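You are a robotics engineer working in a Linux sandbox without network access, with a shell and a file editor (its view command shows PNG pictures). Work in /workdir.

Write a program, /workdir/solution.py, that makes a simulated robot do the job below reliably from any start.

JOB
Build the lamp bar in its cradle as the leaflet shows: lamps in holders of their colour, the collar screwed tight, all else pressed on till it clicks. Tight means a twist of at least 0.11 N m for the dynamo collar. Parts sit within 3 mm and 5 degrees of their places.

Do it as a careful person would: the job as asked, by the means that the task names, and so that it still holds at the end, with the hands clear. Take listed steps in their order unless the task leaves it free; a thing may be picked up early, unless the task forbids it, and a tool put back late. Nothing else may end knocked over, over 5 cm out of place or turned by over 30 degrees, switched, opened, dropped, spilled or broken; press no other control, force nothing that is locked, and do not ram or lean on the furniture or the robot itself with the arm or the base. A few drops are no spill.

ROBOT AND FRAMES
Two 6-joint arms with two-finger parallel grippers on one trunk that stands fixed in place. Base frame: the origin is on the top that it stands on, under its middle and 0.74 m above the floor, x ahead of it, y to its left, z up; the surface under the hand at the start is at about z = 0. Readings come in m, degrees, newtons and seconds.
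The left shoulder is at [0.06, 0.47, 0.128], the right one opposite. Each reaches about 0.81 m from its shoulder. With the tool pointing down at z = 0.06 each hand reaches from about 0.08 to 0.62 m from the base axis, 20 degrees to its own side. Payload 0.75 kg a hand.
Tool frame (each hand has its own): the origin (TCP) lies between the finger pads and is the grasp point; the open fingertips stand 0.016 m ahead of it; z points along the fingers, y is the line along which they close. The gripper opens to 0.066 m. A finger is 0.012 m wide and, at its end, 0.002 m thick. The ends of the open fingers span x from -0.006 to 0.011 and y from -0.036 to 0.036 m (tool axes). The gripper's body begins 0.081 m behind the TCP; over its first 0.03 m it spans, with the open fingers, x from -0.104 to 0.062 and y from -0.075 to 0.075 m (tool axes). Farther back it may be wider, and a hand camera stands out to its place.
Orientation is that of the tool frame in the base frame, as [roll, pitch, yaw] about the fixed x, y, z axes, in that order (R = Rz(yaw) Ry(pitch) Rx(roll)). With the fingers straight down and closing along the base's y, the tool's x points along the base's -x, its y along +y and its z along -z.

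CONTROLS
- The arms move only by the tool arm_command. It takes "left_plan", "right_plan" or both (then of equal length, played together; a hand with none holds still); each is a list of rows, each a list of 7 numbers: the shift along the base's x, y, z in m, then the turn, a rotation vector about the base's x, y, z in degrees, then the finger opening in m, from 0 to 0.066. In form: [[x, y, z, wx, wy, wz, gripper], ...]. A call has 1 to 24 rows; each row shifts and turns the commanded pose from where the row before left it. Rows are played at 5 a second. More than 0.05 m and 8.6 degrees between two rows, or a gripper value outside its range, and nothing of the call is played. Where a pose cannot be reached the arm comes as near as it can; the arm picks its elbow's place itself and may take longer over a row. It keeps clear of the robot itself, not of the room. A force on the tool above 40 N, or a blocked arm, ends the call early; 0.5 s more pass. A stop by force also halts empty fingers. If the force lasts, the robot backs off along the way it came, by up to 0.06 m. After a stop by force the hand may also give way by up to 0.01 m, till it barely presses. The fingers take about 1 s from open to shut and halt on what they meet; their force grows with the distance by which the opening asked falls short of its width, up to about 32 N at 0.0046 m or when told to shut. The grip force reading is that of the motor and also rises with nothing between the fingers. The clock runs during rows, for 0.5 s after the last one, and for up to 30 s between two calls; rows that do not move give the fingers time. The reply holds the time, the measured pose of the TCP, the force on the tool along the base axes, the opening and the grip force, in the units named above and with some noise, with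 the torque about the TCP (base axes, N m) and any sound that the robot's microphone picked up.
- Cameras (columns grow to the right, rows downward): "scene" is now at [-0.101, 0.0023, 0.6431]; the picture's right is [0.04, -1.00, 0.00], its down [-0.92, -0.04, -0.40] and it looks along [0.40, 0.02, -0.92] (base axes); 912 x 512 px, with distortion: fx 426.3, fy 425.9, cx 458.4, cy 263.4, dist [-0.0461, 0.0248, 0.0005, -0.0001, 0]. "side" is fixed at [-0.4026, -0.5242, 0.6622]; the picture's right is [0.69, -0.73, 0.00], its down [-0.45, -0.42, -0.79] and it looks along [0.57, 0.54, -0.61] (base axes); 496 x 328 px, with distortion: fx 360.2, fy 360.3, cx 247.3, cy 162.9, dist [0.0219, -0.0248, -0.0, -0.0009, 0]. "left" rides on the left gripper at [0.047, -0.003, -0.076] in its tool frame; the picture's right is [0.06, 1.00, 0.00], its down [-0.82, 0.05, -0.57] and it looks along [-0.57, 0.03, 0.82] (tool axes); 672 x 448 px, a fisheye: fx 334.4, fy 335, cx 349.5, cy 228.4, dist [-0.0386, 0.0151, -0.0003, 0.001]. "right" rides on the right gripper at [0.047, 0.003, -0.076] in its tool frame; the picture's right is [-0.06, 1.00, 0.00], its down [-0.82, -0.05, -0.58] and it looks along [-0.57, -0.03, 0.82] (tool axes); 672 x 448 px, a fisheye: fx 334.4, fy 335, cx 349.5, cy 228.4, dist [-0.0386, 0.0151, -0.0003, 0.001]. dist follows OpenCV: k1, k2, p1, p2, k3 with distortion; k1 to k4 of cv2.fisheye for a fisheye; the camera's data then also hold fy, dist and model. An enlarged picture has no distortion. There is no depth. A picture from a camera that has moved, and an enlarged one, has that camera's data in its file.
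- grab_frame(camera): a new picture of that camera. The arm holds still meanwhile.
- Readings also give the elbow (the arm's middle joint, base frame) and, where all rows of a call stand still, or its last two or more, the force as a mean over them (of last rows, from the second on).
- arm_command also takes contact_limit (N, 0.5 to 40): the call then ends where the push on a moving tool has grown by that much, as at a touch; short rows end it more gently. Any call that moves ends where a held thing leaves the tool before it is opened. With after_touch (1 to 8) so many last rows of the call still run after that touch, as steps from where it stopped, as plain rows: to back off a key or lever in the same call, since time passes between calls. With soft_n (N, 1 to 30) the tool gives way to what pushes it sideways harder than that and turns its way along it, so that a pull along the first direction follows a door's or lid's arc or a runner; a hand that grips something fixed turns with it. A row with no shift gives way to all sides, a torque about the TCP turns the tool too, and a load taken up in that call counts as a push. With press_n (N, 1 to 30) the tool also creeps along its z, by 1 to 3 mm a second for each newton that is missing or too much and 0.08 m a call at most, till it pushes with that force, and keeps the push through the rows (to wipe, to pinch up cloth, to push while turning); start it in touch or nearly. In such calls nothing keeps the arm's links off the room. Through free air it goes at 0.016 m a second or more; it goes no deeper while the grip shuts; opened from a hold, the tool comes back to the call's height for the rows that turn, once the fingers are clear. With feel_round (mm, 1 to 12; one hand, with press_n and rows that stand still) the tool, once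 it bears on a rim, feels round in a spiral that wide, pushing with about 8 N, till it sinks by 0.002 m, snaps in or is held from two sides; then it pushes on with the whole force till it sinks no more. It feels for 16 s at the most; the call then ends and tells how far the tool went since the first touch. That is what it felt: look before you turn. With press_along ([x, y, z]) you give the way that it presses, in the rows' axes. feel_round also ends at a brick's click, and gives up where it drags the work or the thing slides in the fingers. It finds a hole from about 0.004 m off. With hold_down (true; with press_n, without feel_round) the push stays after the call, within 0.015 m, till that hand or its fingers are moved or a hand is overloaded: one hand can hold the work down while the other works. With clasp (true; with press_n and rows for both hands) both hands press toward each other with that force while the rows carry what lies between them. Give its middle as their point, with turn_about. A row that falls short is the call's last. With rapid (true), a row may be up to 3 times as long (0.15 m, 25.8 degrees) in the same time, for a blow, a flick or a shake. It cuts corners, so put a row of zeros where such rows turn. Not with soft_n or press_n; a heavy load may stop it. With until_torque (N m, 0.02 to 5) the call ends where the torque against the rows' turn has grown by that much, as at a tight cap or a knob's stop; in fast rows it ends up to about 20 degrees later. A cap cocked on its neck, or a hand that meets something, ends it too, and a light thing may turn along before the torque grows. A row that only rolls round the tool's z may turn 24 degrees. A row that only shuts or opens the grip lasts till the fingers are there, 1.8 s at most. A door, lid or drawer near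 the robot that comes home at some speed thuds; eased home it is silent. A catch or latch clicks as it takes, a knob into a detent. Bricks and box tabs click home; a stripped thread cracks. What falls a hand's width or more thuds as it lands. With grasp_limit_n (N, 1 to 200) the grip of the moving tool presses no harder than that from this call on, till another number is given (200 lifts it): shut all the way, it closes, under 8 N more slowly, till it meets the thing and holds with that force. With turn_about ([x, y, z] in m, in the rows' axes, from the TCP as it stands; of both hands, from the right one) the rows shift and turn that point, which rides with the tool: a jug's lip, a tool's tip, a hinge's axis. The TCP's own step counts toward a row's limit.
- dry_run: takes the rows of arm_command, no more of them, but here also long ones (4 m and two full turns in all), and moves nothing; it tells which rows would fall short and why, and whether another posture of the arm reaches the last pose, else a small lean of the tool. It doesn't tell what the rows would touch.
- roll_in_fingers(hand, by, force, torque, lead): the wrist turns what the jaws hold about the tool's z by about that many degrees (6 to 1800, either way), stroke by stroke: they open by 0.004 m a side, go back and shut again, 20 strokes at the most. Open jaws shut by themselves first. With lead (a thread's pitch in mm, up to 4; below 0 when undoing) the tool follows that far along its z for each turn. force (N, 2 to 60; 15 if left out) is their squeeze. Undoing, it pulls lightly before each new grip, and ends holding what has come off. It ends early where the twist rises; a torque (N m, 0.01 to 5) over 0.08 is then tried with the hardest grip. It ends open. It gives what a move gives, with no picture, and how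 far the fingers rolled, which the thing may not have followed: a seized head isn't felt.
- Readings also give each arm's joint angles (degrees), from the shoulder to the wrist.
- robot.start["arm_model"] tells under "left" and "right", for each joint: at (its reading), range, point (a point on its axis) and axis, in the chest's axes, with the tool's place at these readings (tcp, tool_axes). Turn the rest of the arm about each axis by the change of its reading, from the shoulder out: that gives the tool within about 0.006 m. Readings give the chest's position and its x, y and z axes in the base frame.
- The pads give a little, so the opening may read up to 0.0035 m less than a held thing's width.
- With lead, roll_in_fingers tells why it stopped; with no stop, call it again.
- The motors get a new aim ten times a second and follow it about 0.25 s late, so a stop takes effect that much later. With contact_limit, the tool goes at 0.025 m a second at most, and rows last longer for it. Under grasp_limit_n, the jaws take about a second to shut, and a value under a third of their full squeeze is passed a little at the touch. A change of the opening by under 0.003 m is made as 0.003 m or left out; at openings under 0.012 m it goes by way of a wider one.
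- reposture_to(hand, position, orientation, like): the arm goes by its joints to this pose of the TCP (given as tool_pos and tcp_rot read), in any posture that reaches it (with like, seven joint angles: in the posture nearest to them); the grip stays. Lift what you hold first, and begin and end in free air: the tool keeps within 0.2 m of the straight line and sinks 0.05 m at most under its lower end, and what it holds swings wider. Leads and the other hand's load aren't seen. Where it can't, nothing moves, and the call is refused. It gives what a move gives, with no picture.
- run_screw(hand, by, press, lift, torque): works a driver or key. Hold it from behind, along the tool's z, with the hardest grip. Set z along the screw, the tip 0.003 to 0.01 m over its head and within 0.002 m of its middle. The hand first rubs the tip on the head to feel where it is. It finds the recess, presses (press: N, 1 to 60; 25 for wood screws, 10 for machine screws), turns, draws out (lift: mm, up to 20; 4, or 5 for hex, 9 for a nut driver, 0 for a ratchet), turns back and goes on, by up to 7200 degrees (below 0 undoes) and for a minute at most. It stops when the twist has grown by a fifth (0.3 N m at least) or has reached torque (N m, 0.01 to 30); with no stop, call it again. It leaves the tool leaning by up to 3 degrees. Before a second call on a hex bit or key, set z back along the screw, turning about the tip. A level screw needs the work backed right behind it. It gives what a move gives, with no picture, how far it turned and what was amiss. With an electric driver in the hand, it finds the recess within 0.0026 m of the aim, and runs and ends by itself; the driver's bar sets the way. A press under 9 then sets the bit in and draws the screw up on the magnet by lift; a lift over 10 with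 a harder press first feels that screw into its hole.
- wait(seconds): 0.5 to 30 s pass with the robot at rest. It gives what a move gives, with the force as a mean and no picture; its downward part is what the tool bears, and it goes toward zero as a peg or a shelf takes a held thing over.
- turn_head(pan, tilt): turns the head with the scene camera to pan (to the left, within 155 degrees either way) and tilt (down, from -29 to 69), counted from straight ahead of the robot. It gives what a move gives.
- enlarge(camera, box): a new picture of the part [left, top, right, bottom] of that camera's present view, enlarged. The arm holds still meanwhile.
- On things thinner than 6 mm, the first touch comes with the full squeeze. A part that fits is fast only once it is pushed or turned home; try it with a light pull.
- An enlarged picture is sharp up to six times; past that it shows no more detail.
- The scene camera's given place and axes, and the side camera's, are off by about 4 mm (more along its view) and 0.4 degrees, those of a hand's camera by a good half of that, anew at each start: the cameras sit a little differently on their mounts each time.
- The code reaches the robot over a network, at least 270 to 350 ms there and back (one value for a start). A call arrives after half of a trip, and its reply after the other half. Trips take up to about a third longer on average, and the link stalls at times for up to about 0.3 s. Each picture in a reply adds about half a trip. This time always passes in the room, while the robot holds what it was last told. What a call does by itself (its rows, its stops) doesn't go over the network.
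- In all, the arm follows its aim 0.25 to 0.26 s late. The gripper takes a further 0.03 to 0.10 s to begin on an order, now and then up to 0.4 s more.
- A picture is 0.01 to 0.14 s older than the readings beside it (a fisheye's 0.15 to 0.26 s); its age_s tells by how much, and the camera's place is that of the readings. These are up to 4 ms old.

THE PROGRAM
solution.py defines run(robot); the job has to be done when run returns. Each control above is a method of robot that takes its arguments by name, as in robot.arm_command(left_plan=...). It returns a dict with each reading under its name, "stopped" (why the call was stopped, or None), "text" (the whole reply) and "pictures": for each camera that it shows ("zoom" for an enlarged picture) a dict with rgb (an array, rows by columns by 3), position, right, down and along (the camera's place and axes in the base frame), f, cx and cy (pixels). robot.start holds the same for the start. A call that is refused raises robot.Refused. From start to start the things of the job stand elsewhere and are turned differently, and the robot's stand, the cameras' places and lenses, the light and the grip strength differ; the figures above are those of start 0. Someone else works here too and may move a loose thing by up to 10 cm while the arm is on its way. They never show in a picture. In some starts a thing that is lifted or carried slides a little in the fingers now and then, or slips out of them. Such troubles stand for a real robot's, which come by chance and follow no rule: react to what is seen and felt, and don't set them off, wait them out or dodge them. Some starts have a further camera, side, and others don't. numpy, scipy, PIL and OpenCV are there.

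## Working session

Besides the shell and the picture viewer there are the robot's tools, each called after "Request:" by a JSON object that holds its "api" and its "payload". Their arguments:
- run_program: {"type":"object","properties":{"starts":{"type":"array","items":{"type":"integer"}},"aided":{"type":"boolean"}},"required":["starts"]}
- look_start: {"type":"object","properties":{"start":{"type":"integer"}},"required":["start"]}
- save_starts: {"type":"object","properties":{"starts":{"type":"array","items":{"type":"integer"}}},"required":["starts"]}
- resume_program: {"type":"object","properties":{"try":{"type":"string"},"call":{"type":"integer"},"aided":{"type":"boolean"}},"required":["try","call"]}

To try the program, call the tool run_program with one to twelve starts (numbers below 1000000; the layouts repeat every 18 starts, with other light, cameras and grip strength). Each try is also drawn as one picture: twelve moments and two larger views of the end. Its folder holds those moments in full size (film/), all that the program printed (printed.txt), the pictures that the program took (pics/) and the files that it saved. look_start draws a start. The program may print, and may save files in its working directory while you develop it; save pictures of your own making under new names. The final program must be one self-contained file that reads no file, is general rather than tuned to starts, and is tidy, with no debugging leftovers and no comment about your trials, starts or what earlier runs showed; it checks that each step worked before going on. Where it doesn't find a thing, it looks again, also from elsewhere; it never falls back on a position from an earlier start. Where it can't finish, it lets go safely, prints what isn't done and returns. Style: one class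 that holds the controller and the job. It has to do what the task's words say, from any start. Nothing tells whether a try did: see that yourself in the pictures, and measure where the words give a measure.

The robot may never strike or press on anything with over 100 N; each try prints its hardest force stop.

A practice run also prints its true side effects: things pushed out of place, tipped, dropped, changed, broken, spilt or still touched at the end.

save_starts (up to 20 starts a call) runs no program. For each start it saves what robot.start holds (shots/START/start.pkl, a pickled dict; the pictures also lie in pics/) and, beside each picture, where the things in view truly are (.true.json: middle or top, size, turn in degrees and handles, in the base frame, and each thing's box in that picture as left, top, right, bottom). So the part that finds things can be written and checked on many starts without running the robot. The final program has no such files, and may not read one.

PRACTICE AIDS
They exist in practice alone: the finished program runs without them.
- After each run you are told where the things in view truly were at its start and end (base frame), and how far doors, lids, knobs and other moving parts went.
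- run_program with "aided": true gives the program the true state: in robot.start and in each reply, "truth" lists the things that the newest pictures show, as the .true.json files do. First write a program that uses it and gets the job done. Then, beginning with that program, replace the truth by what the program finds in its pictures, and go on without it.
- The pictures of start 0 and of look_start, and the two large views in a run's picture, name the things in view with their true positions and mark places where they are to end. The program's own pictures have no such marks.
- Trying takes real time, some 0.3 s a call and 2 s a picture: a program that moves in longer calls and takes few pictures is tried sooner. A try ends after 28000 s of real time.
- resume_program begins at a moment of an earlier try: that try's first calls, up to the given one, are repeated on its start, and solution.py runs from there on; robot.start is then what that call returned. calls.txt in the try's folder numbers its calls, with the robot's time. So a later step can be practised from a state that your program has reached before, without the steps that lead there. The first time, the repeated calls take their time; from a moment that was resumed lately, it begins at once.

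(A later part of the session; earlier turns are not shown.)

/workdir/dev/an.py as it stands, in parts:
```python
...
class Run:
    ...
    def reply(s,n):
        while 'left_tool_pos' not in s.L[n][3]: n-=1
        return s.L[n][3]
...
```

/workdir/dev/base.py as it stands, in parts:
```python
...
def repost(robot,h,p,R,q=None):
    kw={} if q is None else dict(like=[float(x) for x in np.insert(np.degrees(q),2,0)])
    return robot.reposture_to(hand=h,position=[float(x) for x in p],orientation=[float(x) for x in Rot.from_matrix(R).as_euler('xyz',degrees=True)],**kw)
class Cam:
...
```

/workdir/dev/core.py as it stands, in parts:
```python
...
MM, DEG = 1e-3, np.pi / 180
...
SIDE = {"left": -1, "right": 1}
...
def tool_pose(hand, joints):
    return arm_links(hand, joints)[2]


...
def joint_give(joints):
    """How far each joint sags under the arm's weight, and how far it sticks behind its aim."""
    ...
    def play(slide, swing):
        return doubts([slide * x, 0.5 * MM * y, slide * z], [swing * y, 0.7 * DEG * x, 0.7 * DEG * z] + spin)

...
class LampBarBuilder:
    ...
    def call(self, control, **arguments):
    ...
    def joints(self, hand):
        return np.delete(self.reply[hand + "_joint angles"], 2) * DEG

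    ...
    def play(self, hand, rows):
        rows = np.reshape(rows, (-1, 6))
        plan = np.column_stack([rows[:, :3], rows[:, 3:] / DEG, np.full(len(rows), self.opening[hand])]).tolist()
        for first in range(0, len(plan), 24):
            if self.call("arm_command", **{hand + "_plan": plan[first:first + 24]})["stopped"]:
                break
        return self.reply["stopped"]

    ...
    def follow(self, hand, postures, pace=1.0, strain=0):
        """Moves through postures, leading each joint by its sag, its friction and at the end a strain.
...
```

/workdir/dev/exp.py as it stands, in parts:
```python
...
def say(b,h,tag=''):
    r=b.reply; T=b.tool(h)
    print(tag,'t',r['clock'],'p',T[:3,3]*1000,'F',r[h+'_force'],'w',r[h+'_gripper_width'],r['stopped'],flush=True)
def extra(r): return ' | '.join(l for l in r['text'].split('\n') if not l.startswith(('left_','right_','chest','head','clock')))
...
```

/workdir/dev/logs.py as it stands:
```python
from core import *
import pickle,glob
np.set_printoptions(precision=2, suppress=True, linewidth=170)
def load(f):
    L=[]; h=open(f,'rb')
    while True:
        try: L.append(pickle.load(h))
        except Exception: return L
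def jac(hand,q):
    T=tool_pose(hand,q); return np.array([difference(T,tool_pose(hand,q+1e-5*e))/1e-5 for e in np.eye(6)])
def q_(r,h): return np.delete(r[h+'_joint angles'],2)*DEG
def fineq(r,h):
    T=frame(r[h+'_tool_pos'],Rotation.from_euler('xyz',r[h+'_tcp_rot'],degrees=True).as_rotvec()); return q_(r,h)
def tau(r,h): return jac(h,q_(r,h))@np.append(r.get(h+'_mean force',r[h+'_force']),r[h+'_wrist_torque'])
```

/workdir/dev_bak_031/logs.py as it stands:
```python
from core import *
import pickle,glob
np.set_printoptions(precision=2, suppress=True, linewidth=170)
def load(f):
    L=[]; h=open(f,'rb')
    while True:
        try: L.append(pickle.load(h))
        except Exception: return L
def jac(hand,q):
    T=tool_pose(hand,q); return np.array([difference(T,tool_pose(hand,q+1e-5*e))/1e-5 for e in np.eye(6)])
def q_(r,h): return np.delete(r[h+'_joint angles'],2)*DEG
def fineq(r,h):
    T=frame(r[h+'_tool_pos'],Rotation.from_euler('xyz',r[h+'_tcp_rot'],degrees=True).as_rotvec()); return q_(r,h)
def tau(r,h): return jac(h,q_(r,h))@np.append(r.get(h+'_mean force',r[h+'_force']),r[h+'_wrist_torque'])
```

View /workdir/runs/032_start0/t4.png

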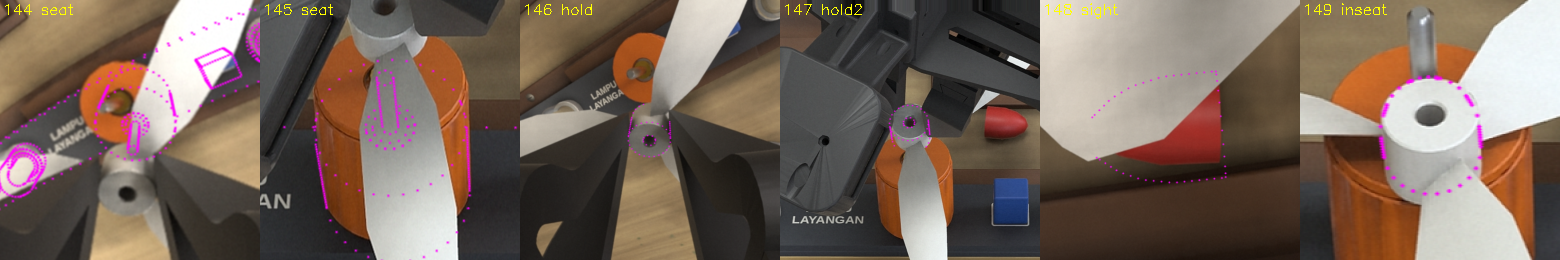

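```bash
cd /workdir/dev; python - <<'E'
from an import *
for d in sorted(glob.glob('/workdir/runs/03[12]_start*')):
  R=Run(d.split('/')[-1]); last={}
  for n,e in R.L.items():
    r=e[3]
    if 'clock' in r and e[1]=='arm_command':
        h='right' if 'right_plan' in e[2] else 'left'; q=np.delete(r[h+'_joint angles'],2); aim=e[5][0][h]/DEG
        if h in last and (last[h][4]*q[4]<0 or 'out of reach' in e[4]): print(d[-10:],n,h,last[h].round(0),q.round(0),aim.round(0),'OOR' if 'out of reach' in e[4] else '')
        last[h]=q
  print(d[-10:],'heard',[ (n,e[4].partition('heard:')[2][:14].split('|')[0].strip()) for n,e in R.L.items() if 'heard' in e[4] and 'snap' not in e[4]])
E
grep -h -B3 -A3 "is not where" ../runs/032_start3/trace.txt | cut -c1-140
```

```text
031_start0 90 right [ 43.  -1. 115.  65.  69.  61.] [ 72.  16. 122. -39. -22.  31.] [ 72.  16. 123. -37. -24.  30.] 
031_start0 105 right [ 72.  15. 122. -38. -22.  31.] [ 67.   4. 114. -83.  -1.  78.] [ 41.   5. 114.   3.  59.  -3.] OOR
031_start0 106 right [ 67.   4. 114. -83.  -1.  78.] [ 42.   3. 114.   3.  60.  -2.] [ 41.   5. 114.   3.  59.  -3.] 
031_start0 289 left [  5. -14.  94.  -0.  90.  -0.] [105.  -2. 144.  94. -27. -62.] [106.  -2. 144.  94. -27. -62.] 
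031_start0 297 left [107.  -0. 143.  94. -29. -60.] [69.  3. 86. 51. 82. -2.] [ 57.  29.  92.  20. 101.  24.] 
031_start0 331 left [  5. -15.  96.  -0.  90.   0.] [ 90. -23. 163.   8.  -3.  -6.] [ 91. -21. 163.   9.  -6.  -7.] 
031_start0 340 left [ 93. -21. 163.  31.  -6. -26.] [ 59.  34.  82.  22. 104.  27.] [ 59.  34.  81.  22. 105.  28.] 
031_start0 heard [(76, 'thud')]
031_start1 60 right [  5. -15.  95.   0.  90.  -0.] [ 65.   3. 140.  97. -40. -53.] [ 65.   3. 141.  97. -40. -53.] 
031_start1 70 right [ 41.  18. 136. -39. -86. -40.] [ 55.  17. 103.  17.  12.  89.] [ 60.  23.  97.  40.  33. 117.] 
031_start1 107 right [67. 44. 52. -0. 86.  4.] [ 66.  44.  52.   1.  87. 174.] [ 67.  43.  47.   1.  90. 175.] OOR
031_start1 115 right [  67.   44.   51.   -0.   87. -148.] [ 66.  44.  51.   0.  87. 174.] [ 67.  41.  49.   0.  88. 175.] OOR
031_start1 163 right [  83.    1.  131.  -39.   29. -118.] [  84.    7.   87.   67.  -26. -110.] [ 86.  34.  93. 112. -67. -61.] 
031_start1 176 right [ 86.  32.  93. 113. -67. -63.] [  5. -15.  94.  -0.  90.  -0.] [  5. -16.  95.  -0.  90.  -0.] 
031_start1 185 left [ -3.   5. 126.  37.  62.  58.] [ 59.  -9. 159.  27. -30. -13.] [ 58.  -9. 160.  24. -32. -11.] 
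031_start1 200 left [ 58. -12. 158.  29. -28. -16.] [ 33.  22. 100.   8.  29.  -7.] [33. 22. 99.  6. 29. -5.] 
031_start1 220 left [  5. -16.  95.   0.  90.  -0.] [ 46.  -3. 129. -58.   0.  36.] [ 59.   0. 140. -90. -28.  62.] OOR
031_start1 221 left [ 46.  -3. 129. -58.   0.  36.] [ 59.   0. 140. -91. -28.  62.] [ 59.   0. 140. -90. -28.  62.] 
031_start1 229 left [ 59.   0. 140. -91. -27.  63.] [46. 23. 82.  0. 91. 43.] [ 43.  36.  78.  24. 107.  26.] 
031_start1 242 left [ 43.  35.  77.  25. 108.  27.] [ 63. -18. 140. 118. -47. -67.] [ 64.  -4. 150. 106. -47. -45.] 
031_start1 252 left [ 63.  -5. 150. 107. -47. -46.] [ 48.  30.  69.  32. 104.  28.] [ 47.  38.  71.  24. 105.  31.] 
031_start1 284 right [75. 33. 81. -0. 98. -3.] [ 74.  -2. 147.  -2. -13.  -1.] [ 74.  -2. 148.  -2. -14.  -2.] 
031_start1 292 right [ 75.  -2. 148.   5. -14.  -7.] [48. 40. 68. 34. 94. 55.] [48. 39. 69. 34. 94. 54.] 
031_start1 369 right [  5. -14.  94.   0.  91.   0.] [ 74.  -3. 149.  -8. -14.   3.] [ 73.  -2. 149.  -9. -14.   4.] 
031_start1 377 right [ 76.  -2. 148.   7. -14.  -8.] [48. 40. 69. 34. 94. 55.] [48. 39. 69. 34. 94. 54.] 
031_start1 509 right [ 83.  22.  98. -54.  68. -75.] [ 67.   6. 127. -75.   1.  17.] [  61.   -1.  137. -106.  -24.   74.] OOR
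031_start1 510 right [ 67.   6. 127. -75.   1.  17.] [  62.   -0.  138. -104.  -23.   72.] [  61.   -1.  137. -106.  -24.   74.] 
031_start1 518 right [  61.   -0.  136. -107.  -23.   76.] [  5. -16.  96.   0.  90.   0.] [  5. -16.  94.   0.  90.  -0.] 
031_start1 528 right [ 89.   7. 122. -40.  50. -85.] [ 61.   2. 144. -68. -24.  40.] [ 60.   1. 144. -69. -25.  41.] 
031_start1 533 right [ 61.  -5. 142. -89. -23.  62.] [  5. -15.  95.  -0.  90.   0.] [  5. -16.  94.   0.  90.  -0.] 
031_start1 545 right [ 58.  14. 112.  34.  64.  63.] [ 66.  -0. 147. -46. -18.  29.] [ 66.  -1. 147. -47. -18.  29.] 
031_start1 548 right [ 66.  -0. 147. -46. -18.  29.] [ 90.  18. 105. -33.  68. 114.] [ 90.  18. 106. -33.  68. 114.] 
031_start1 622 left [ 85.  40.  76. -65.  62. -75.] [ 71. -21. 135.  95. -20. -98.] [ 68. -18. 160. 100. -31. -59.] 
031_start1 631 left [ 62. -21. 162.  93. -24. -63.] [  76.   22.   87.   -1.   34. -106.] [  81.   40.   68.  -43.   49. -104.] 
031_start1 654 left [ 52.  34.  78. -11.  95. -27.] [ 57. -24. 153.  57. -12. -46.] [ 58. -13. 158.  28. -26. -16.] 
031_start1 740 left [ 61.  22. 162.  19. -82.   2.] [ 61.  22. 162.  19. -82.   2.] [ 61.  24. 163.  18. -79.   2.] OOR
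031_start1 755 left [ 58. -10. 164.  21. -51.  -7.] [ 74.  10. 111.   4.  57.  -2.] [ 74.  10. 111.   4.  57.  -2.] 
031_start1 773 left [ 42.  -7. 139. -16.  73. -30.] [ 57. -14. 157.  28. -24. -17.] [ 58. -14. 158.  29. -25. -17.] 
031_start1 786 left [ 58. -12. 158.  28. -27. -16.] [74. 32. 81.  4. 97. -1.] [74. 31. 81.  3. 97. -1.] 
031_start1 794 left [74. 32. 80.  3. 98. -1.] [ 30.   1. 141. -84. -48.  44.] [ 30.   1. 142. -83. -48.  44.] 
031_start1 850 left [ -19.   14.  122. -112.  -54.   55.] [ 47.  36.  72.  25. 107.  32.] [ 47.  36.  71.  25. 107.  32.] 
031_start1 919 right [ 74.  33.  79.  -0. 100.  -3.] [ 43.   8. 132. -80. -38.  45.] [ 42.   8. 131. -80. -39.  44.] 
031_start1 936 right [ 42.   9. 131. -81. -38.  44.] [  5. -16.  95.  -0.  90.   0.] [  5. -16.  95.   0.  90.  -0.] 
031_start1 964 right [ 74.  32.  81.  22.  45. 133.] [ 55. -13. 142. -30.  -6.  23.] [ 55.  -2. 146. -11. -22.   5.] 
031_start1 981 right [ 55.  -1. 147. -12. -24.   5.] [ 26.  20. 109.  -7.  98. -10.] [ 26.  19. 109.  -7.  98. -10.] 
031_start1 1021 right [ 51.  13. 115. -40.  54. -81.] [ 56.  17. 108. -90. -26.  68.] [ 56.  17. 108. -90. -27.  68.] 
031_start1 1037 right [ 56.  16. 106. -98. -28.  76.] [ 44.   9. 104. -70.  -1.  53.] [  5. -16.  94.   0.  90.  -0.] OOR
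031_start1 1038 right [ 44.   9. 104. -70.  -1.  53.] [  5. -16.  95.   0.  90.   0.] [  5. -16.  94.   0.  90.  -0.] 
031_start1 heard []
031_start4 77 right [ 74.   8. 122.  36.  50. -17.] [100.  -3. 149.  44. -24. -10.] [100.  -2. 149.  44. -25. -10.] 
031_start4 80 right [100.  -3. 149.  44. -24. -10.] [105.  -7. 138. -45.  20. -78.] [107.   0. 140. -87.  26. -65.] 
031_start4 89 right [106.   0. 139. -85.  25. -67.] [  41.   11.  126.  -89.  -87. -124.] [  41.   11.  125.  -89.  -87. -124.] 
031_start4 91 right [  41.   11.  126.  -89.  -87. -124.] [  62.   36.   50.   15.   80. -118.] [  66.   62.   26.   37.  114. -117.] 
031_start4 133 right [79. 36. 68. -2. 76.  2.] [ 78.  37.  65.  -0.  78. 175.] [ 79.  33.  62.  -1.  81. 176.] OOR
031_start4 277 left [ 72.   5. 125.  -5.  79.  -8.] [ 50.  -8. 158. -62. -40.  30.] [ 50.  -6. 158. -61. -41.  28.] 
031_start4 394 left [ 49. -14. 156. -71. -37.  41.] [ 91.  -6. 131.  31.  34. 120.] [ 91.  -2. 134.  39.  28. 111.] 
031_start4 407 left [  4. -16.  96.   0.  90.   0.] [  2.   4. 140. -94. -38.  49.] [  2.   3. 141. -94. -39.  49.] 
031_start4 416 left [  3.   5. 139. -97. -40.  49.] [62. 22. 88. -5. 90. 10.] [ 68.  29.  86.   4. 103.   5.] 
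031_start4 439 left [ 58.  25.  94. -31.  73. -62.] [ 95.  10. 109.  98. -56. -59.] [103.  19. 118. 118. -74. -44.] 
031_start4 459 left [104.  21. 117. 114. -80. -41.] [ 62.   5. 102.   5.  69.  97.] [ 62.  11. 109.   3.  58. 100.] 
031_start4 519 left [  62.   46.   57.   43.   91. -110.] [  82.   -7.  125. -102.  -18.   70.] [ 85.  -2. 143. -94. -28.  60.] 
031_start4 529 left [ 85.  -2. 143. -93. -28.  59.] [ 72.  18.  74. -25.  42. 103.] [64. 45. 62. 46. 76. 79.] 
031_start4 heard []
031_start5 heard []
032_start0 70 right [ 42.  -0. 115.  65.  70.  60.] [ 67.  17. 119. -63. -29.  47.] [ 68.  17. 120. -62. -30.  45.] 
032_start0 86 right [ 67.  16. 120. -56. -31.  40.] [ 41.   5. 114.   4.  60.  -4.] [ 41.   5. 114.   3.  59.  -4.] 
032_start0 171 right [ 24.  -7. 145.  68.  24.  83.] [ 62.   2. 129. -59.  -9.  74.] [ 69.  10. 130. -56. -20.  45.] 
032_start0 188 right [ 69.   7. 127. -76. -17.  64.] [  5. -16.  95.   0.  91.   1.] [  5. -16.  94.   0.  90.  -0.] 
032_start0 212 left [107. -14. 148. -43.  32. -99.] [ 68. -12. 154. -15. -20.  11.] [ 68.  -5. 156.  -9. -30.   5.] 
032_start0 233 left [ 69.  -8. 155.  -6. -25.   6.] [ 39.   5. 126. -26.  68. -47.] [ 39.   4. 126. -27.  68. -46.] 
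032_start0 240 left [ 39.   4. 127. -28.  67. -46.] [ 63. -12. 162. -18. -29.  11.] [ 63. -12. 162. -18. -30.  11.] 
032_start0 256 left [ 63. -14. 162. -21. -30.  12.] [ 67.  52.  47. -29.  83. -86.] [ 68.  52.  45. -29.  84. -86.] 
032_start0 305 right [ 76.   9. 121.  39.  28. 115.] [ 76.   4. 142.   6. -27.  -2.] [ 75.   4. 142.   6. -28.  -2.] 
032_start0 320 right [ 75.   3. 142.   5. -28.  -2.] [  5. -16.  96.   0.  89.  -0.] [  5. -16.  95.   0.  90.   0.] 
032_start0 398 left [ 48.   6. 128. -23.  79. -28.] [ 68. -18. 145. -86.   1.  81.] [ 69. -12. 149. -23. -10.  21.] OOR
032_start0 399 left [ 68. -18. 145. -86.   1.  81.] [ 68. -18. 145. -88.   2.  83.] [ 69. -12. 149. -23. -10.  21.] OOR
032_start0 400 left [ 68. -18. 145. -88.   2.  83.] [ 68. -17. 145. -91.   1.  86.] [ 69. -12. 149. -23. -10.  21.] OOR
032_start0 401 left [ 68. -17. 145. -91.   1.  86.] [ 68. -17. 145. -92.   1.  87.] [ 69. -12. 149. -23. -10.  21.] OOR
032_start0 421 left [  5. -14.  94.  -0.  90.   0.] [ 71.  -3. 142. -96. -35.  61.] [ 71.   1. 143. -88. -35.  52.] 
032_start0 429 left [ 70.   1. 142. -90. -36.  53.] [62. 19. 85.  2. 91. 42.] [ 60.  29.  83.  21. 103.  29.] 
032_start0 452 left [ 20.   7. 127. -10.  83. -12.] [  64.  -26.  153. -100.   -8.   95.] [ 65. -19. 156. -46. -10.  40.] 
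032_start0 467 left [ 67. -18. 156. -24. -10.  20.] [ 41. -11. 138. -67.  42. -12.] [ 31.   1. 135. -49.  55. -58.] 
032_start0 476 left [ 31.   2. 134. -48.  55. -59.] [ 42. -22. 158. -94. -35.  62.] [ 43. -22. 158. -93. -35.  62.] 
032_start0 507 left [ 30.  -6. 155. -93. -57.  36.] [  5. -16.  96.   0.  89.   0.] [  5. -16.  95.   0.  90.   0.] 
032_start0 565 right [  4. -15.  95.   0.  90.   0.] [ 91.  -4. 150.   8. -17.  -4.] [ 91.  -4. 150.   9. -17.  -5.] 
032_start0 572 right [ 92.  -3. 150.   9. -18.  -5.] [ 93.  13. 110. -41.  66. -66.] [ 94.  13. 110. -41.  66. -65.] 
032_start0 607 right [  4. -15.  95.   0.  91.  -1.] [ 84. -11. 142.  33.   2. -30.] [ 91.  -4. 150.   9. -17.  -5.] OOR
032_start0 608 right [ 84. -11. 142.  33.   2. -30.] [ 91.  -4. 150.  10. -17.  -5.] [ 92.  -4. 150.   9. -17.  -5.] 
032_start0 615 right [ 92.  -4. 150.   9. -17.  -5.] [ 54.  20. 100.  34.  85.  46.] [ 53.  19. 101.  35.  85.  45.] 
032_start0 heard [(666, 'pop')]
032_start3 72 right [35. 13. 93. 54. 80. 61.] [ 56.  17. 109. -85. -28.  73.] [ 57.  22. 111. -75. -32.  57.] 
032_start3 88 right [ 56.  21. 111. -72. -33.  55.] [51. 24. 85. -1. 70.  1.] [51. 24. 84. -0. 70.  1.] 
032_start3 150 right [19. 27. 92. 34. 67. 73.] [ 87.  29.  92. 117. -74. -62.] [ 87.  33.  94. 114. -72. -55.] 
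032_start3 187 right [ 87.  32.  92. 116. -73. -58.] [  5. -15.  95.  -0.  89.  -0.] [  5. -16.  95.  -0.  90.   0.] 
032_start3 196 left [ 39.   7. 122.  14.  77.  16.] [ 45. -11. 134. -48.   1.  46.] [ 46.   1. 146. -43. -35.  26.] OOR
032_start3 198 left [ 45. -11. 134. -48.   1.  46.] [ 46.  -0. 146. -43. -35.  26.] [ 46.   1. 146. -43. -35.  26.] 
032_start3 215 left [ 47.  -1. 145. -45. -33.  28.] [ 28.  24.  96. -26.  69. -63.] [ 28.  24.  95. -27.  70. -62.] 
032_start3 222 left [ 28.  25.  95. -27.  70. -62.] [ 52.  -6. 154.  -8. -30.   6.] [ 52.  -5. 154.  -8. -31.   6.] 
032_start3 236 left [ 52.  -8. 153.  -8. -27.   6.] [ 53. -15. 146. -28.  -0.  14.] [ 59.   1. 131. -25.  64. -46.] OOR
032_start3 237 left [ 53. -15. 146. -28.  -0.  14.] [ 58.   0. 130. -24.  65. -47.] [ 59.   1. 131. -25.  64. -46.] 
032_start3 244 left [ 58.   1. 130. -25.  65. -47.] [ 28.  -6. 155. -64. -44.  32.] [ 29.  -6. 155. -62. -44.  31.] 
032_start3 257 left [ 29.  -8. 155. -64. -43.  34.] [  5. -15.  95.   0.  90.   0.] [  5. -16.  94.   0.  90.  -0.] 
032_start3 266 right [ 85.  16. 110. -36.  43. -95.] [ 65.   9. 134.  13. -24.  -6.] [ 66.   9. 135.  14. -25.  -7.] 
032_start3 281 right [ 67.   8. 134.  19. -26. -11.] [  5. -15.  95.  -0.  90.   0.] [  5. -16.  94.  -0.  90.   0.] 
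032_start3 308 right [ 71.  10. 118.  37.  32. 114.] [ 52.   5. 140. -42. -31.  30.] [ 51.   5. 140. -42. -32.  29.] 
032_start3 325 right [ 52.   4. 139. -43. -30.  30.] [  6. -16.  95.   0.  90.   1.] [  5. -16.  94.   0.  90.  -0.] 
032_start3 355 left [ 52.  -8. 144. -58.  34. -77.] [ 50. -11. 138. -83.   1.  25.] [ 48.  -4. 140. -70. -22.  56.] OOR
032_start3 357 left [ 50. -11. 138. -84.   1.  26.] [ 49.  -4. 139. -72. -20.  58.] [ 48.  -4. 140. -70. -22.  56.] 
032_start3 374 left [ 49.  -2. 141. -62. -22.  47.] [  8.   3. 132.  18.  79.  15.] [  9.   3. 132.  18.  79.  15.] 
032_start3 395 left [ 15.   0. 141.  30.  77.  22.] [ 36. -18. 133. -68.   1.  74.] [  44.   -9.  141. -104.  -23.   85.] OOR
032_start3 396 left [ 36. -18. 133. -68.   1.  74.] [ 36. -18. 133. -67.   1.  73.] [  44.   -9.  141. -104.  -23.   85.] OOR
032_start3 397 left [ 36. -18. 133. -67.   1.  73.] [  43.  -12.  140. -108.  -25.   90.] [  44.   -9.  141. -104.  -23.   86.] 
032_start3 415 left [  44.   -8.  141. -103.  -22.   84.] [ 48.  41.  65.   7. 103.  35.] [ 49.  41.  65.   7. 103.  34.] 
032_start3 424 left [ 48.  46.  59.  10. 110.  34.] [ 43. -15. 158. -30. -27.  21.] [ 43. -15. 159. -27. -29.  19.] 
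032_start3 438 left [ 44. -14. 156. -36. -22.  27.] [  5. -15.  95.   0.  90.   0.] [  5. -16.  95.   0.  90.   0.] 
032_start3 465 right [ 81.  38.  74. -11. 103. -15.] [ 60.   5. 119. -78.   0.  68.] [ 57.   6. 128. -72. -16.  64.] OOR
032_start3 467 right [ 60.   5. 119. -78.   0.  68.] [ 58.   5. 128. -72. -15.  65.] [ 57.   6. 128. -72. -16.  64.] 
032_start3 488 right [ 58.   7. 127. -73. -14.  66.] [  5. -16.  95.   0.  90.   1.] [  5. -16.  94.   0.  90.  -0.] 
032_start3 504 right [  5. -16.  95.   0.  90.   1.] [ 86.  -3. 149.  -1. -16.   4.] [ 87.  -4. 150.   1. -17.   2.] 
032_start3 511 right [ 86.  -4. 150.  -3. -17.   4.] [47. 36. 71. 30. 99. 48.] [47. 36. 71. 30. 99. 48.] 
032_start3 551 right [ 79.  42.  65.   7. 101.  14.] [ 57.  -4. 148.  -5. -24.   7.] [ 57.  -4. 147.  -4. -25.   6.] 
032_start3 567 right [ 57.  -2. 147.  -2. -28.   3.] [ 40. -13. 138.   2.  54.   6.] [ 40. -13. 138.   2.  54.   6.] 
032_start3 heard []
032_start4 62 left [  5. -15.  95.  -0.  90.   0.] [  50.   11.   92. -113.   -0.  -11.] [  67.   23.   97. -155.  -31.  -17.] 
032_start4 72 left [  65.   20.   98. -152.  -33.  -22.] [ 30.  -2.  83. -71.  23.  -1.] [112.  13. 112. -14.  82. -17.] 
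032_start4 252 left [ 83. -14. 148.  43.  35.  93.] [ 72.  -5. 155.  -8. -30.   4.] [ 71.  -5. 154. -10. -30.   4.] 
032_start4 267 left [ 70.  -7. 154. -15. -28.   8.] [ 72.   6. 125.  -5.  79.  -6.] [ 73.   6. 124.  -5.  79.  -6.] 
032_start4 274 left [ 73.   6. 124.  -5.  80.  -7.] [ 66. -12. 162. -20. -30.  10.] [ 66. -11. 161. -18. -31.   9.] 
032_start4 294 left [ 66. -14. 161. -19. -29.  11.] [  53.   23.   93.  -14.   54. -128.] [  53.   23.   93.  -15.   54. -128.] 
032_start4 319 left [ 88. -17. 150.  41.  33.  98.] [  31.  -12.  153. -100.  -57.   45.] [ 31.  -5. 155. -95. -56.  34.] 
032_start4 335 left [ 31.  -8. 154. -97. -57.  38.] [ 62.  12. 109.   2.  58. -77.] [ 62.  11. 110.   2.  58. -78.] 
032_start4 357 right [ 76.  10. 119.  35.  31. 111.] [ 77.   5. 141.  -1. -27.   0.] [ 78.   4. 141.  -0. -27.  -1.] 
032_start4 374 right [ 77.   3. 140.   0. -26.  -2.] [  5. -16.  95.  -0.  90.  -0.] [  5. -16.  94.  -0.  90.   0.] 
032_start4 425 right [108. -14. 148. -46.  31. -97.] [ 71.  -7. 156. -12. -31.   6.] [ 72.  -7. 156. -11. -31.   5.] 
032_start4 440 right [ 71.  -8. 156. -13. -32.   6.] [  5. -15.  95.  -0.  90.   1.] [  5. -16.  94.   0.  90.  -0.] 
032_start4 449 left [104. -12. 149. -66.  27. -83.] [ 72. -18. 144. -93.  -3.  85.] [ 72. -11. 148. -23. -10.  18.] 
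032_start4 479 left [ 72. -10. 148.  -9. -11.   4.] [ 71. -17. 144. -36.  -0.  33.] [ 17.  12. 117.  42.  63.  59.] OOR
032_start4 481 left [ 71. -11. 148.   5. -20.  22.] [ 18.  12. 118.  43.  62.  58.] [ 17.  12. 117.  42.  63.  59.] 
032_start4 483 left [ 18.  12. 118.  43.  62.  58.] [  5. -10. 141. -98. -18.  79.] [  4.  -0. 145. -60. -22.  39.] 
032_start4 492 left [  4.  -0. 144. -63. -23.  41.] [ 49.   4. 106.  33.  90.  56.] [ 49.  11. 113.  35.  79.  48.] 
032_start4 530 left [ 18.  13. 116.  41.  62.  60.] [ 97. -17. 161.  78. -43. -42.] [ 97. -17. 161.  77. -43. -42.] 
032_start4 550 left [ 94. -19. 158.  85. -36. -53.] [  5. -15.  95.  -0.  90.  -0.] [  5. -15.  94.  -0.  90.   0.] 
032_start4 559 right [ 56.   2. 134. -64.  31. -81.] [ 77.  -3. 134.  -0.  -4.  -2.] [ 78.   0. 135.   3.  -9.  -5.] 
032_start4 575 right [ 77.   2. 134.   7.  -9.  -8.] [ 58.  42.  63.  24.  63. -71.] [ 58.  41.  63.  24.  63. -71.] 
032_start4 589 right [ 38.  -1. 127.  -2.  37.  -1.] [ 40.  -8. 154.   2. -18.  -3.] [ 40.  -8. 154.   2. -18.  -3.] 
032_start4 597 right [ 40.  -8. 154.   4. -17.  -5.] [58. 26. 90. 30. 87. 49.] [59. 25. 90. 30. 87. 49.] 
032_start4 630 right [  5. -15.  95.  -0.  91.   0.] [ 92.  -4. 149.   2. -17.  -4.] [ 93.  -4. 149.   3. -17.  -3.] 
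032_start4 637 right [ 91.  -4. 150.  -3. -17.   1.] [ 56.  20. 100.  29.  85.  45.] [ 56.  19. 100.  30.  85.  45.] 
032_start4 708 right [ 52.  30.  88.  24.  40. 127.] [ 65.  14. 112. -84. -30.  73.] [ 66.  11. 114. -93. -35.  68.] 
032_start4 727 right [ 66.  12. 113. -95. -35.  70.] [  5. -16.  95.   0.  90.  -0.] [  5. -16.  94.   0.  90.  -0.] 
032_start4 heard []
032_start5 79 left [ 87.  -2. 129.  -2.  41.   4.] [ 85. -10. 156.   1. -14.   1.] [ 85. -11. 156.  -1. -14.   3.] 
032_start5 81 left [ 85. -10. 156.   1. -14.   1.] [84. 23. 97.  3. 91. -0.] [84. 23. 97.  3. 91. -0.] 
032_start5 83 left [84. 23. 97.  3. 91. -0.] [ 84. -10. 156.   0. -13.   2.] [ 85. -11. 156.   0. -14.   2.] 
032_start5 92 left [ 30.   9. 150. -38. -88. -37.] [ 78.  20. 102. -46.  53. -83.] [ 78.  20. 102. -47.  53. -83.] 
032_start5 202 right [ 44.   9. 124.  53.  20. 110.] [ 52.  16. 118. -77. -24.  70.] [ 53.  17. 117. -88. -27.  66.] 
032_start5 217 right [ 52.  16. 117. -89. -29.  66.] [  5. -16.  95.   0.  90.   0.] [  5. -16.  94.   0.  90.  -0.] 
032_start5 225 left [31. 33. 80. 35. 73. 78.] [ 45.   3. 144. -49. -31.  30.] [ 45.   3. 144. -48. -32.  30.] 
032_start5 242 left [ 45.   1. 142. -51. -29.  34.] [20. 33. 76. -9. 62. 46.] [20. 33. 75. -9. 62. 46.] 
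032_start5 264 left [74. 33. 82.  6. 98.  7.] [ 45.  -7. 128. -54.   1.  44.] [ 37.  -1. 149. -56. -36.  32.] OOR
032_start5 266 left [ 45.  -7. 128. -54.   1.  44.] [ 36.  -3. 149. -58. -36.  33.] [ 37.  -1. 149. -57. -36.  32.] 
032_start5 281 left [ 37.  -3. 148. -59. -34.  35.] [ 31.  20. 103. -12.  86. -24.] [ 31.  20. 103. -12.  86. -24.] 
032_start5 288 left [ 31.  21. 103. -12.  87. -24.] [ 28.  -4. 153. -67. -40.  34.] [ 28.  -4. 153. -66. -41.  34.] 
032_start5 304 left [ 28.  -7. 152. -70. -38.  40.] [ 36.  25.  98.  30.  25. -38.] [ 36.  25.  98.  29.  25. -37.] 
032_start5 349 right [ 71.  20. 104.  35.  38. 116.] [ 60.   4. 141.   3. -23.  -0.] [ 60.   4. 141.   4. -24.  -1.] 
032_start5 363 right [ 61.   3. 140.   8. -23.  -6.] [  5. -15.  95.   0.  90.  -0.] [  5. -16.  94.  -0.  90.   0.] 
032_start5 388 right [ 71.  21. 102.  34.  39. 116.] [ 44.   1. 146. -49. -33.  30.] [ 43.   1. 146. -50. -33.  30.] 
032_start5 405 right [ 44.  -0. 145. -53. -31.  33.] [  5. -16.  95.   0.  90.   0.] [  5. -16.  94.   0.  90.  -0.] 
032_start5 413 left [ 14.  44.  60.   1. 108.  -3.] [ 78.   7. 126.  95. -44. -48.] [ 81.   9. 129.  98. -51. -50.] 
032_start5 428 left [ 82.  12. 130.  95. -54. -45.] [ 51.  -7. 147.  95.  22.  62.] [ 50.  -6. 149.  99.  24.  60.] 
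032_start5 437 left [ 49.  -6. 148.  99.  25.  58.] [ 40. -14. 130. -80. -25. 102.] [  36.   -3.  134. -112.  -36.   77.] 
032_start5 452 left [  37.   -2.  134. -113.  -34.   78.] [ 84.  53.  42. -22. 104. -55.] [ 84.  53.  41. -22. 104. -55.] 
032_start5 460 left [ 84.  54.  40. -22. 105. -55.] [ 57. -14. 157.  29. -22. -17.] [ 57. -13. 157.  28. -24. -16.] 
032_start5 475 left [ 58. -11. 158.  30. -27. -17.] [  5. -16.  95.   0.  90.  -0.] [  5. -16.  94.  -0.  90.   0.] 
032_start5 516 right [  5. -15.  95.  -0.  90.   0.] [ 85.  -3. 148.  -3. -13.   4.] [ 86.  -4. 149.   1. -14.   1.] 
032_start5 524 right [ 86.  -3. 148.   1. -13.   1.] [44. 32. 80. 36. 92. 54.] [44. 31. 80. 36. 92. 53.] 
032_start5 577 right [ 71.  11. 117.  37.  35. 113.] [ 55.  -3. 147.  -7. -22.   7.] [ 55.  -4. 147.  -6. -23.   6.] 
032_start5 593 right [ 56.  -8. 144.  -3. -16.   2.] [  5. -15.  95.  -0.  90.   0.] [  5. -16.  94.   0.  90.  -0.] 
032_start5 heard []
  cpu 115
  830 == lens [204.4 381.6  12.3] left 0.744 lean 52 cam side 16  False
  #80 sight left lens [0. 0. 0. 0. 0. 0.] 0.07
lens: the lens is not where it was
  #81 inseat scene lens [ 0.1 -0.3  4.2 -2.6 -4.3 -0. ] 0.3
  #82 found scene lens [0. 0. 0. 0. 0. 0.] 1.39 [144.29 332.44  12.22]
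  845 == lens [144.3 332.4  12.2] left 0.922 lean 45 cam side 16  False
```

```bash
cd /workdir; cp solution.py dev/sol_whole.py; cat > solution.py <<'E'
import sys
sys.path.insert(0, '/workdir/dev')
from exp import *


def run(robot):
    b = LampBarBuilder(robot)
    for h in SIDE: b.follow(h, [b.PARKED])
    def rep(h, q):
        aim = q - joint_give(q)[0]; T = tool_pose(h, aim); t = b.reply['clock']
        try:
            r = b.call('reposture_to', hand=h, position=T[:3, 3].tolist(), orientation=Rotation.from_matrix(T[:3, :3]).as_euler('xyz', degrees=True).tolist(), like=np.insert(aim / DEG, 2, 0).tolist())
        except Trouble as e:
            print(e); return
        b.aim[h] = aim
        print('rep %.1fs' % (r['clock'] - t), ((b.joints(h) - q) / DEG).round(1), r['stopped'], extra(r)[:60] if 'allow' not in extra(r)[:30] else '', r[h + '_gripper_width'])
    for h, q in [('left', [68, -22, 140, -20, 7, 20]), ('left', [45, -11, 134, -48, 7, 46]), ('left', [82, -7, 122, 100, 7, -70]), ('right', [60, 0, 119, -78, 7, 68]), ('right', [84, -15, 142, 5, 7, -5])]:
        q = np.array(q) * DEG; p = q * [1, 1, 1, 1, -1, 1]
        b.opening[h] = 0.02
        b.follow(h, [q]); print(h, 'rows', ((b.joints(h) - q) / DEG).round(1))
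        rep(h, p)
        b.play(h, np.zeros(6)); print('  zero', ((b.joints(h) - p) / DEG).round(1))
        g = p + np.array([0, 3, 3, 0, -20, 0]) * DEG
        b.follow(h, [g]); print('  on', ((b.joints(h) - g) / DEG).round(1))
        b.follow(h, [p]); rep(h, q + np.array([2, -2, -2, 3, 0, 3]) * DEG)
        b.follow(h, [b.PARKED]); print('  parked', ((b.joints(h) - b.PARKED) / DEG).round(1))
    rep(h, p); rep(h, b.PARKED)
E
```

```text
(no output)
```

Request:
{"api": "run_program", "payload": {"starts": [0], "aided": true}}

```text
start 0: the program ran to its end; ended at 87 s after 39 calls; force stops 0; side effects: none; picture: runs/033_start0/film.png
truly, at the start (base frame, m): dynamo middle [0.286, -0.333, 0.012], turned -116.0 degrees; dynamo collar middle [0.322, -0.232, 0.021], turned 105.0 degrees; blinker block middle [0.218, -0.125, 0.012], turned 50.0 degrees; red lamp middle [0.377, -0.019, 0.007], turned -158.0 degrees; green lamp middle [0.383, 0.028, 0.007], turned -51.0 degrees; yellow lamp middle [0.305, 0.321, 0.013], turned 18.0 degrees; yellow lamp middle [0.379, 0.221, 0.007], turned 155.0 degrees; green lamp middle [0.319, 0.383, 0.007], turned -101.0 degrees; red lamp middle [0.239, 0.114, 0.007], turned -145.0 degrees; lamp lens middle [0.378, 0.094, 0.012], turned -107.0 degrees; lamp lens middle [0.144, 0.267, 0.012], turned 90.0 degrees; lamp lens middle [0.239, 0.441, 0.012], turned -38.0 degrees; lamp lens middle [0.256, 0.374, 0.012], turned -89.0 degrees; lamp lens middle [0.368, 0.437, 0.012], turned -124.0 degrees; lamp lens middle [0.23, 0.203, 0.012], turned 125.0 degrees; propeller middle [0.047, -0.3, 0.008], turned -71.0 degrees
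truly, at the end (base frame, m): dynamo middle [0.286, -0.333, 0.012], turned -116.0 degrees; dynamo collar middle [0.322, -0.232, 0.021], turned 105.0 degrees; blinker block middle [0.218, -0.125, 0.012], turned 50.0 degrees; red lamp middle [0.377, -0.019, 0.007], turned -158.0 degrees; green lamp middle [0.383, 0.028, 0.007], turned -51.0 degrees; yellow lamp middle [0.305, 0.321, 0.013], turned 18.0 degrees; yellow lamp middle [0.379, 0.221, 0.007], turned 155.0 degrees; green lamp middle [0.319, 0.383, 0.007], turned -101.0 degrees; red lamp middle [0.239, 0.114, 0.007], turned -145.0 degrees; lamp lens middle [0.378, 0.094, 0.012], turned -107.0 degrees; lamp lens middle [0.144, 0.267, 0.012], turned 90.0 degrees; lamp lens middle [0.239, 0.441, 0.012], turned -38.0 degrees; lamp lens middle [0.256, 0.374, 0.012], turned -89.0 degrees; lamp lens middle [0.368, 0.437, 0.012], turned -124.0 degrees; lamp lens middle [0.23, 0.203, 0.012], turned 125.0 degrees; propeller middle [0.047, -0.3, 0.008], turned -71.0 degrees
left rows [-0.4  0.1 -0.5  4.5  0.2 -4.6]
rep 1.3s [-0.4  0.1 -0.3 -0.8  0.8  1.1] None  0.02
  zero [-0.3  0.1 -0.3 -0.5  0.8  0.9]
  on [ 0.   0.4 -0.1 -0.3  0.2 -0.2]
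rep 1.3s [-0.6  0.4  0.7  2.5 -0.2 -2.8] None  0.02
  parked [ 0.4  0.2 -0.1  0.1  0.1  0.5]
left rows [-0.2  0.5 -0.8  2.8  0.2 -3. ]
rep 1.3s [-0.2  0.5 -0.5 -1.8  0.5  1.6] None  0.02
  zero [-0.2  0.5 -0.5 -1.8  0.5  1.9]
  on [-0.2 -0.  -0.1 -1.4  0.   0.8]
rep 1.2s [-0.5  0.5  0.5  3.2 -0.3 -3.6] None  0.02
  parked [-0.1 -0.3  0.1  0.2  0.1 -0.2]
left rows [ 0.   0.1  0.2  0.4 -0.2 -0.4]
rep 1.3s [ 0.   0.1  0.3 -0.3  0.2  0.4] None  0.02
  zero [ 0.   0.1  0.2 -0.4  0.   0.4]
  on [0.  0.3 0.  0.3 0.  0.2]
rep 1.3s [-0.4  0.6  0.6 -2.1 -0.2  1.6] None  0.02
  parked [-0.2 -0.1 -0.1  0.2  0.2 -0.4]
right rows [-0.2  0.3  0.1  0.3 -0.4 -0.8]
rep 1.3s [-0.1  0.3  0.2 -2.5  0.2  2.5] None  0.0207
  zero [-0.1  0.3  0.1 -1.3 -0.1  1.5]
  on [ 0.1  0.   0.  -0.2  0.  -0.2]
rep 1.3s [-0.4  0.6  0.5  0.6 -0.3 -0.9] None  0.0207
  parked [ 0.  -0.4  0.3  0.  -0.1 -0.1]
right rows [ 0.1  0.6  0.  -1.1  0.9  1.2]
rep 1.3s [ 0.3  0.4  0.2  0.5  0.9 -0.6] None  0.0207
  zero [ 0.2  0.4  0.1  0.7  0.8 -0.8]
  on [-0.4  0.3  0.  -0.8  0.3  0.6]
rep 1.3s [-0.1  0.5  0.4 -1.2 -0.1  1. ] None  0.0207
  parked [ 0.3 -0.2  0.6 -0.3 -0.2  0.2]
rep 3.0s [-0.3  0.2 -0.6  0.2  0.5 -0.1] None  0.0207
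rep 2.9s [ 0.1 -0.1  0.5  0.2 -0.1 -0.5] None  0.0207
```

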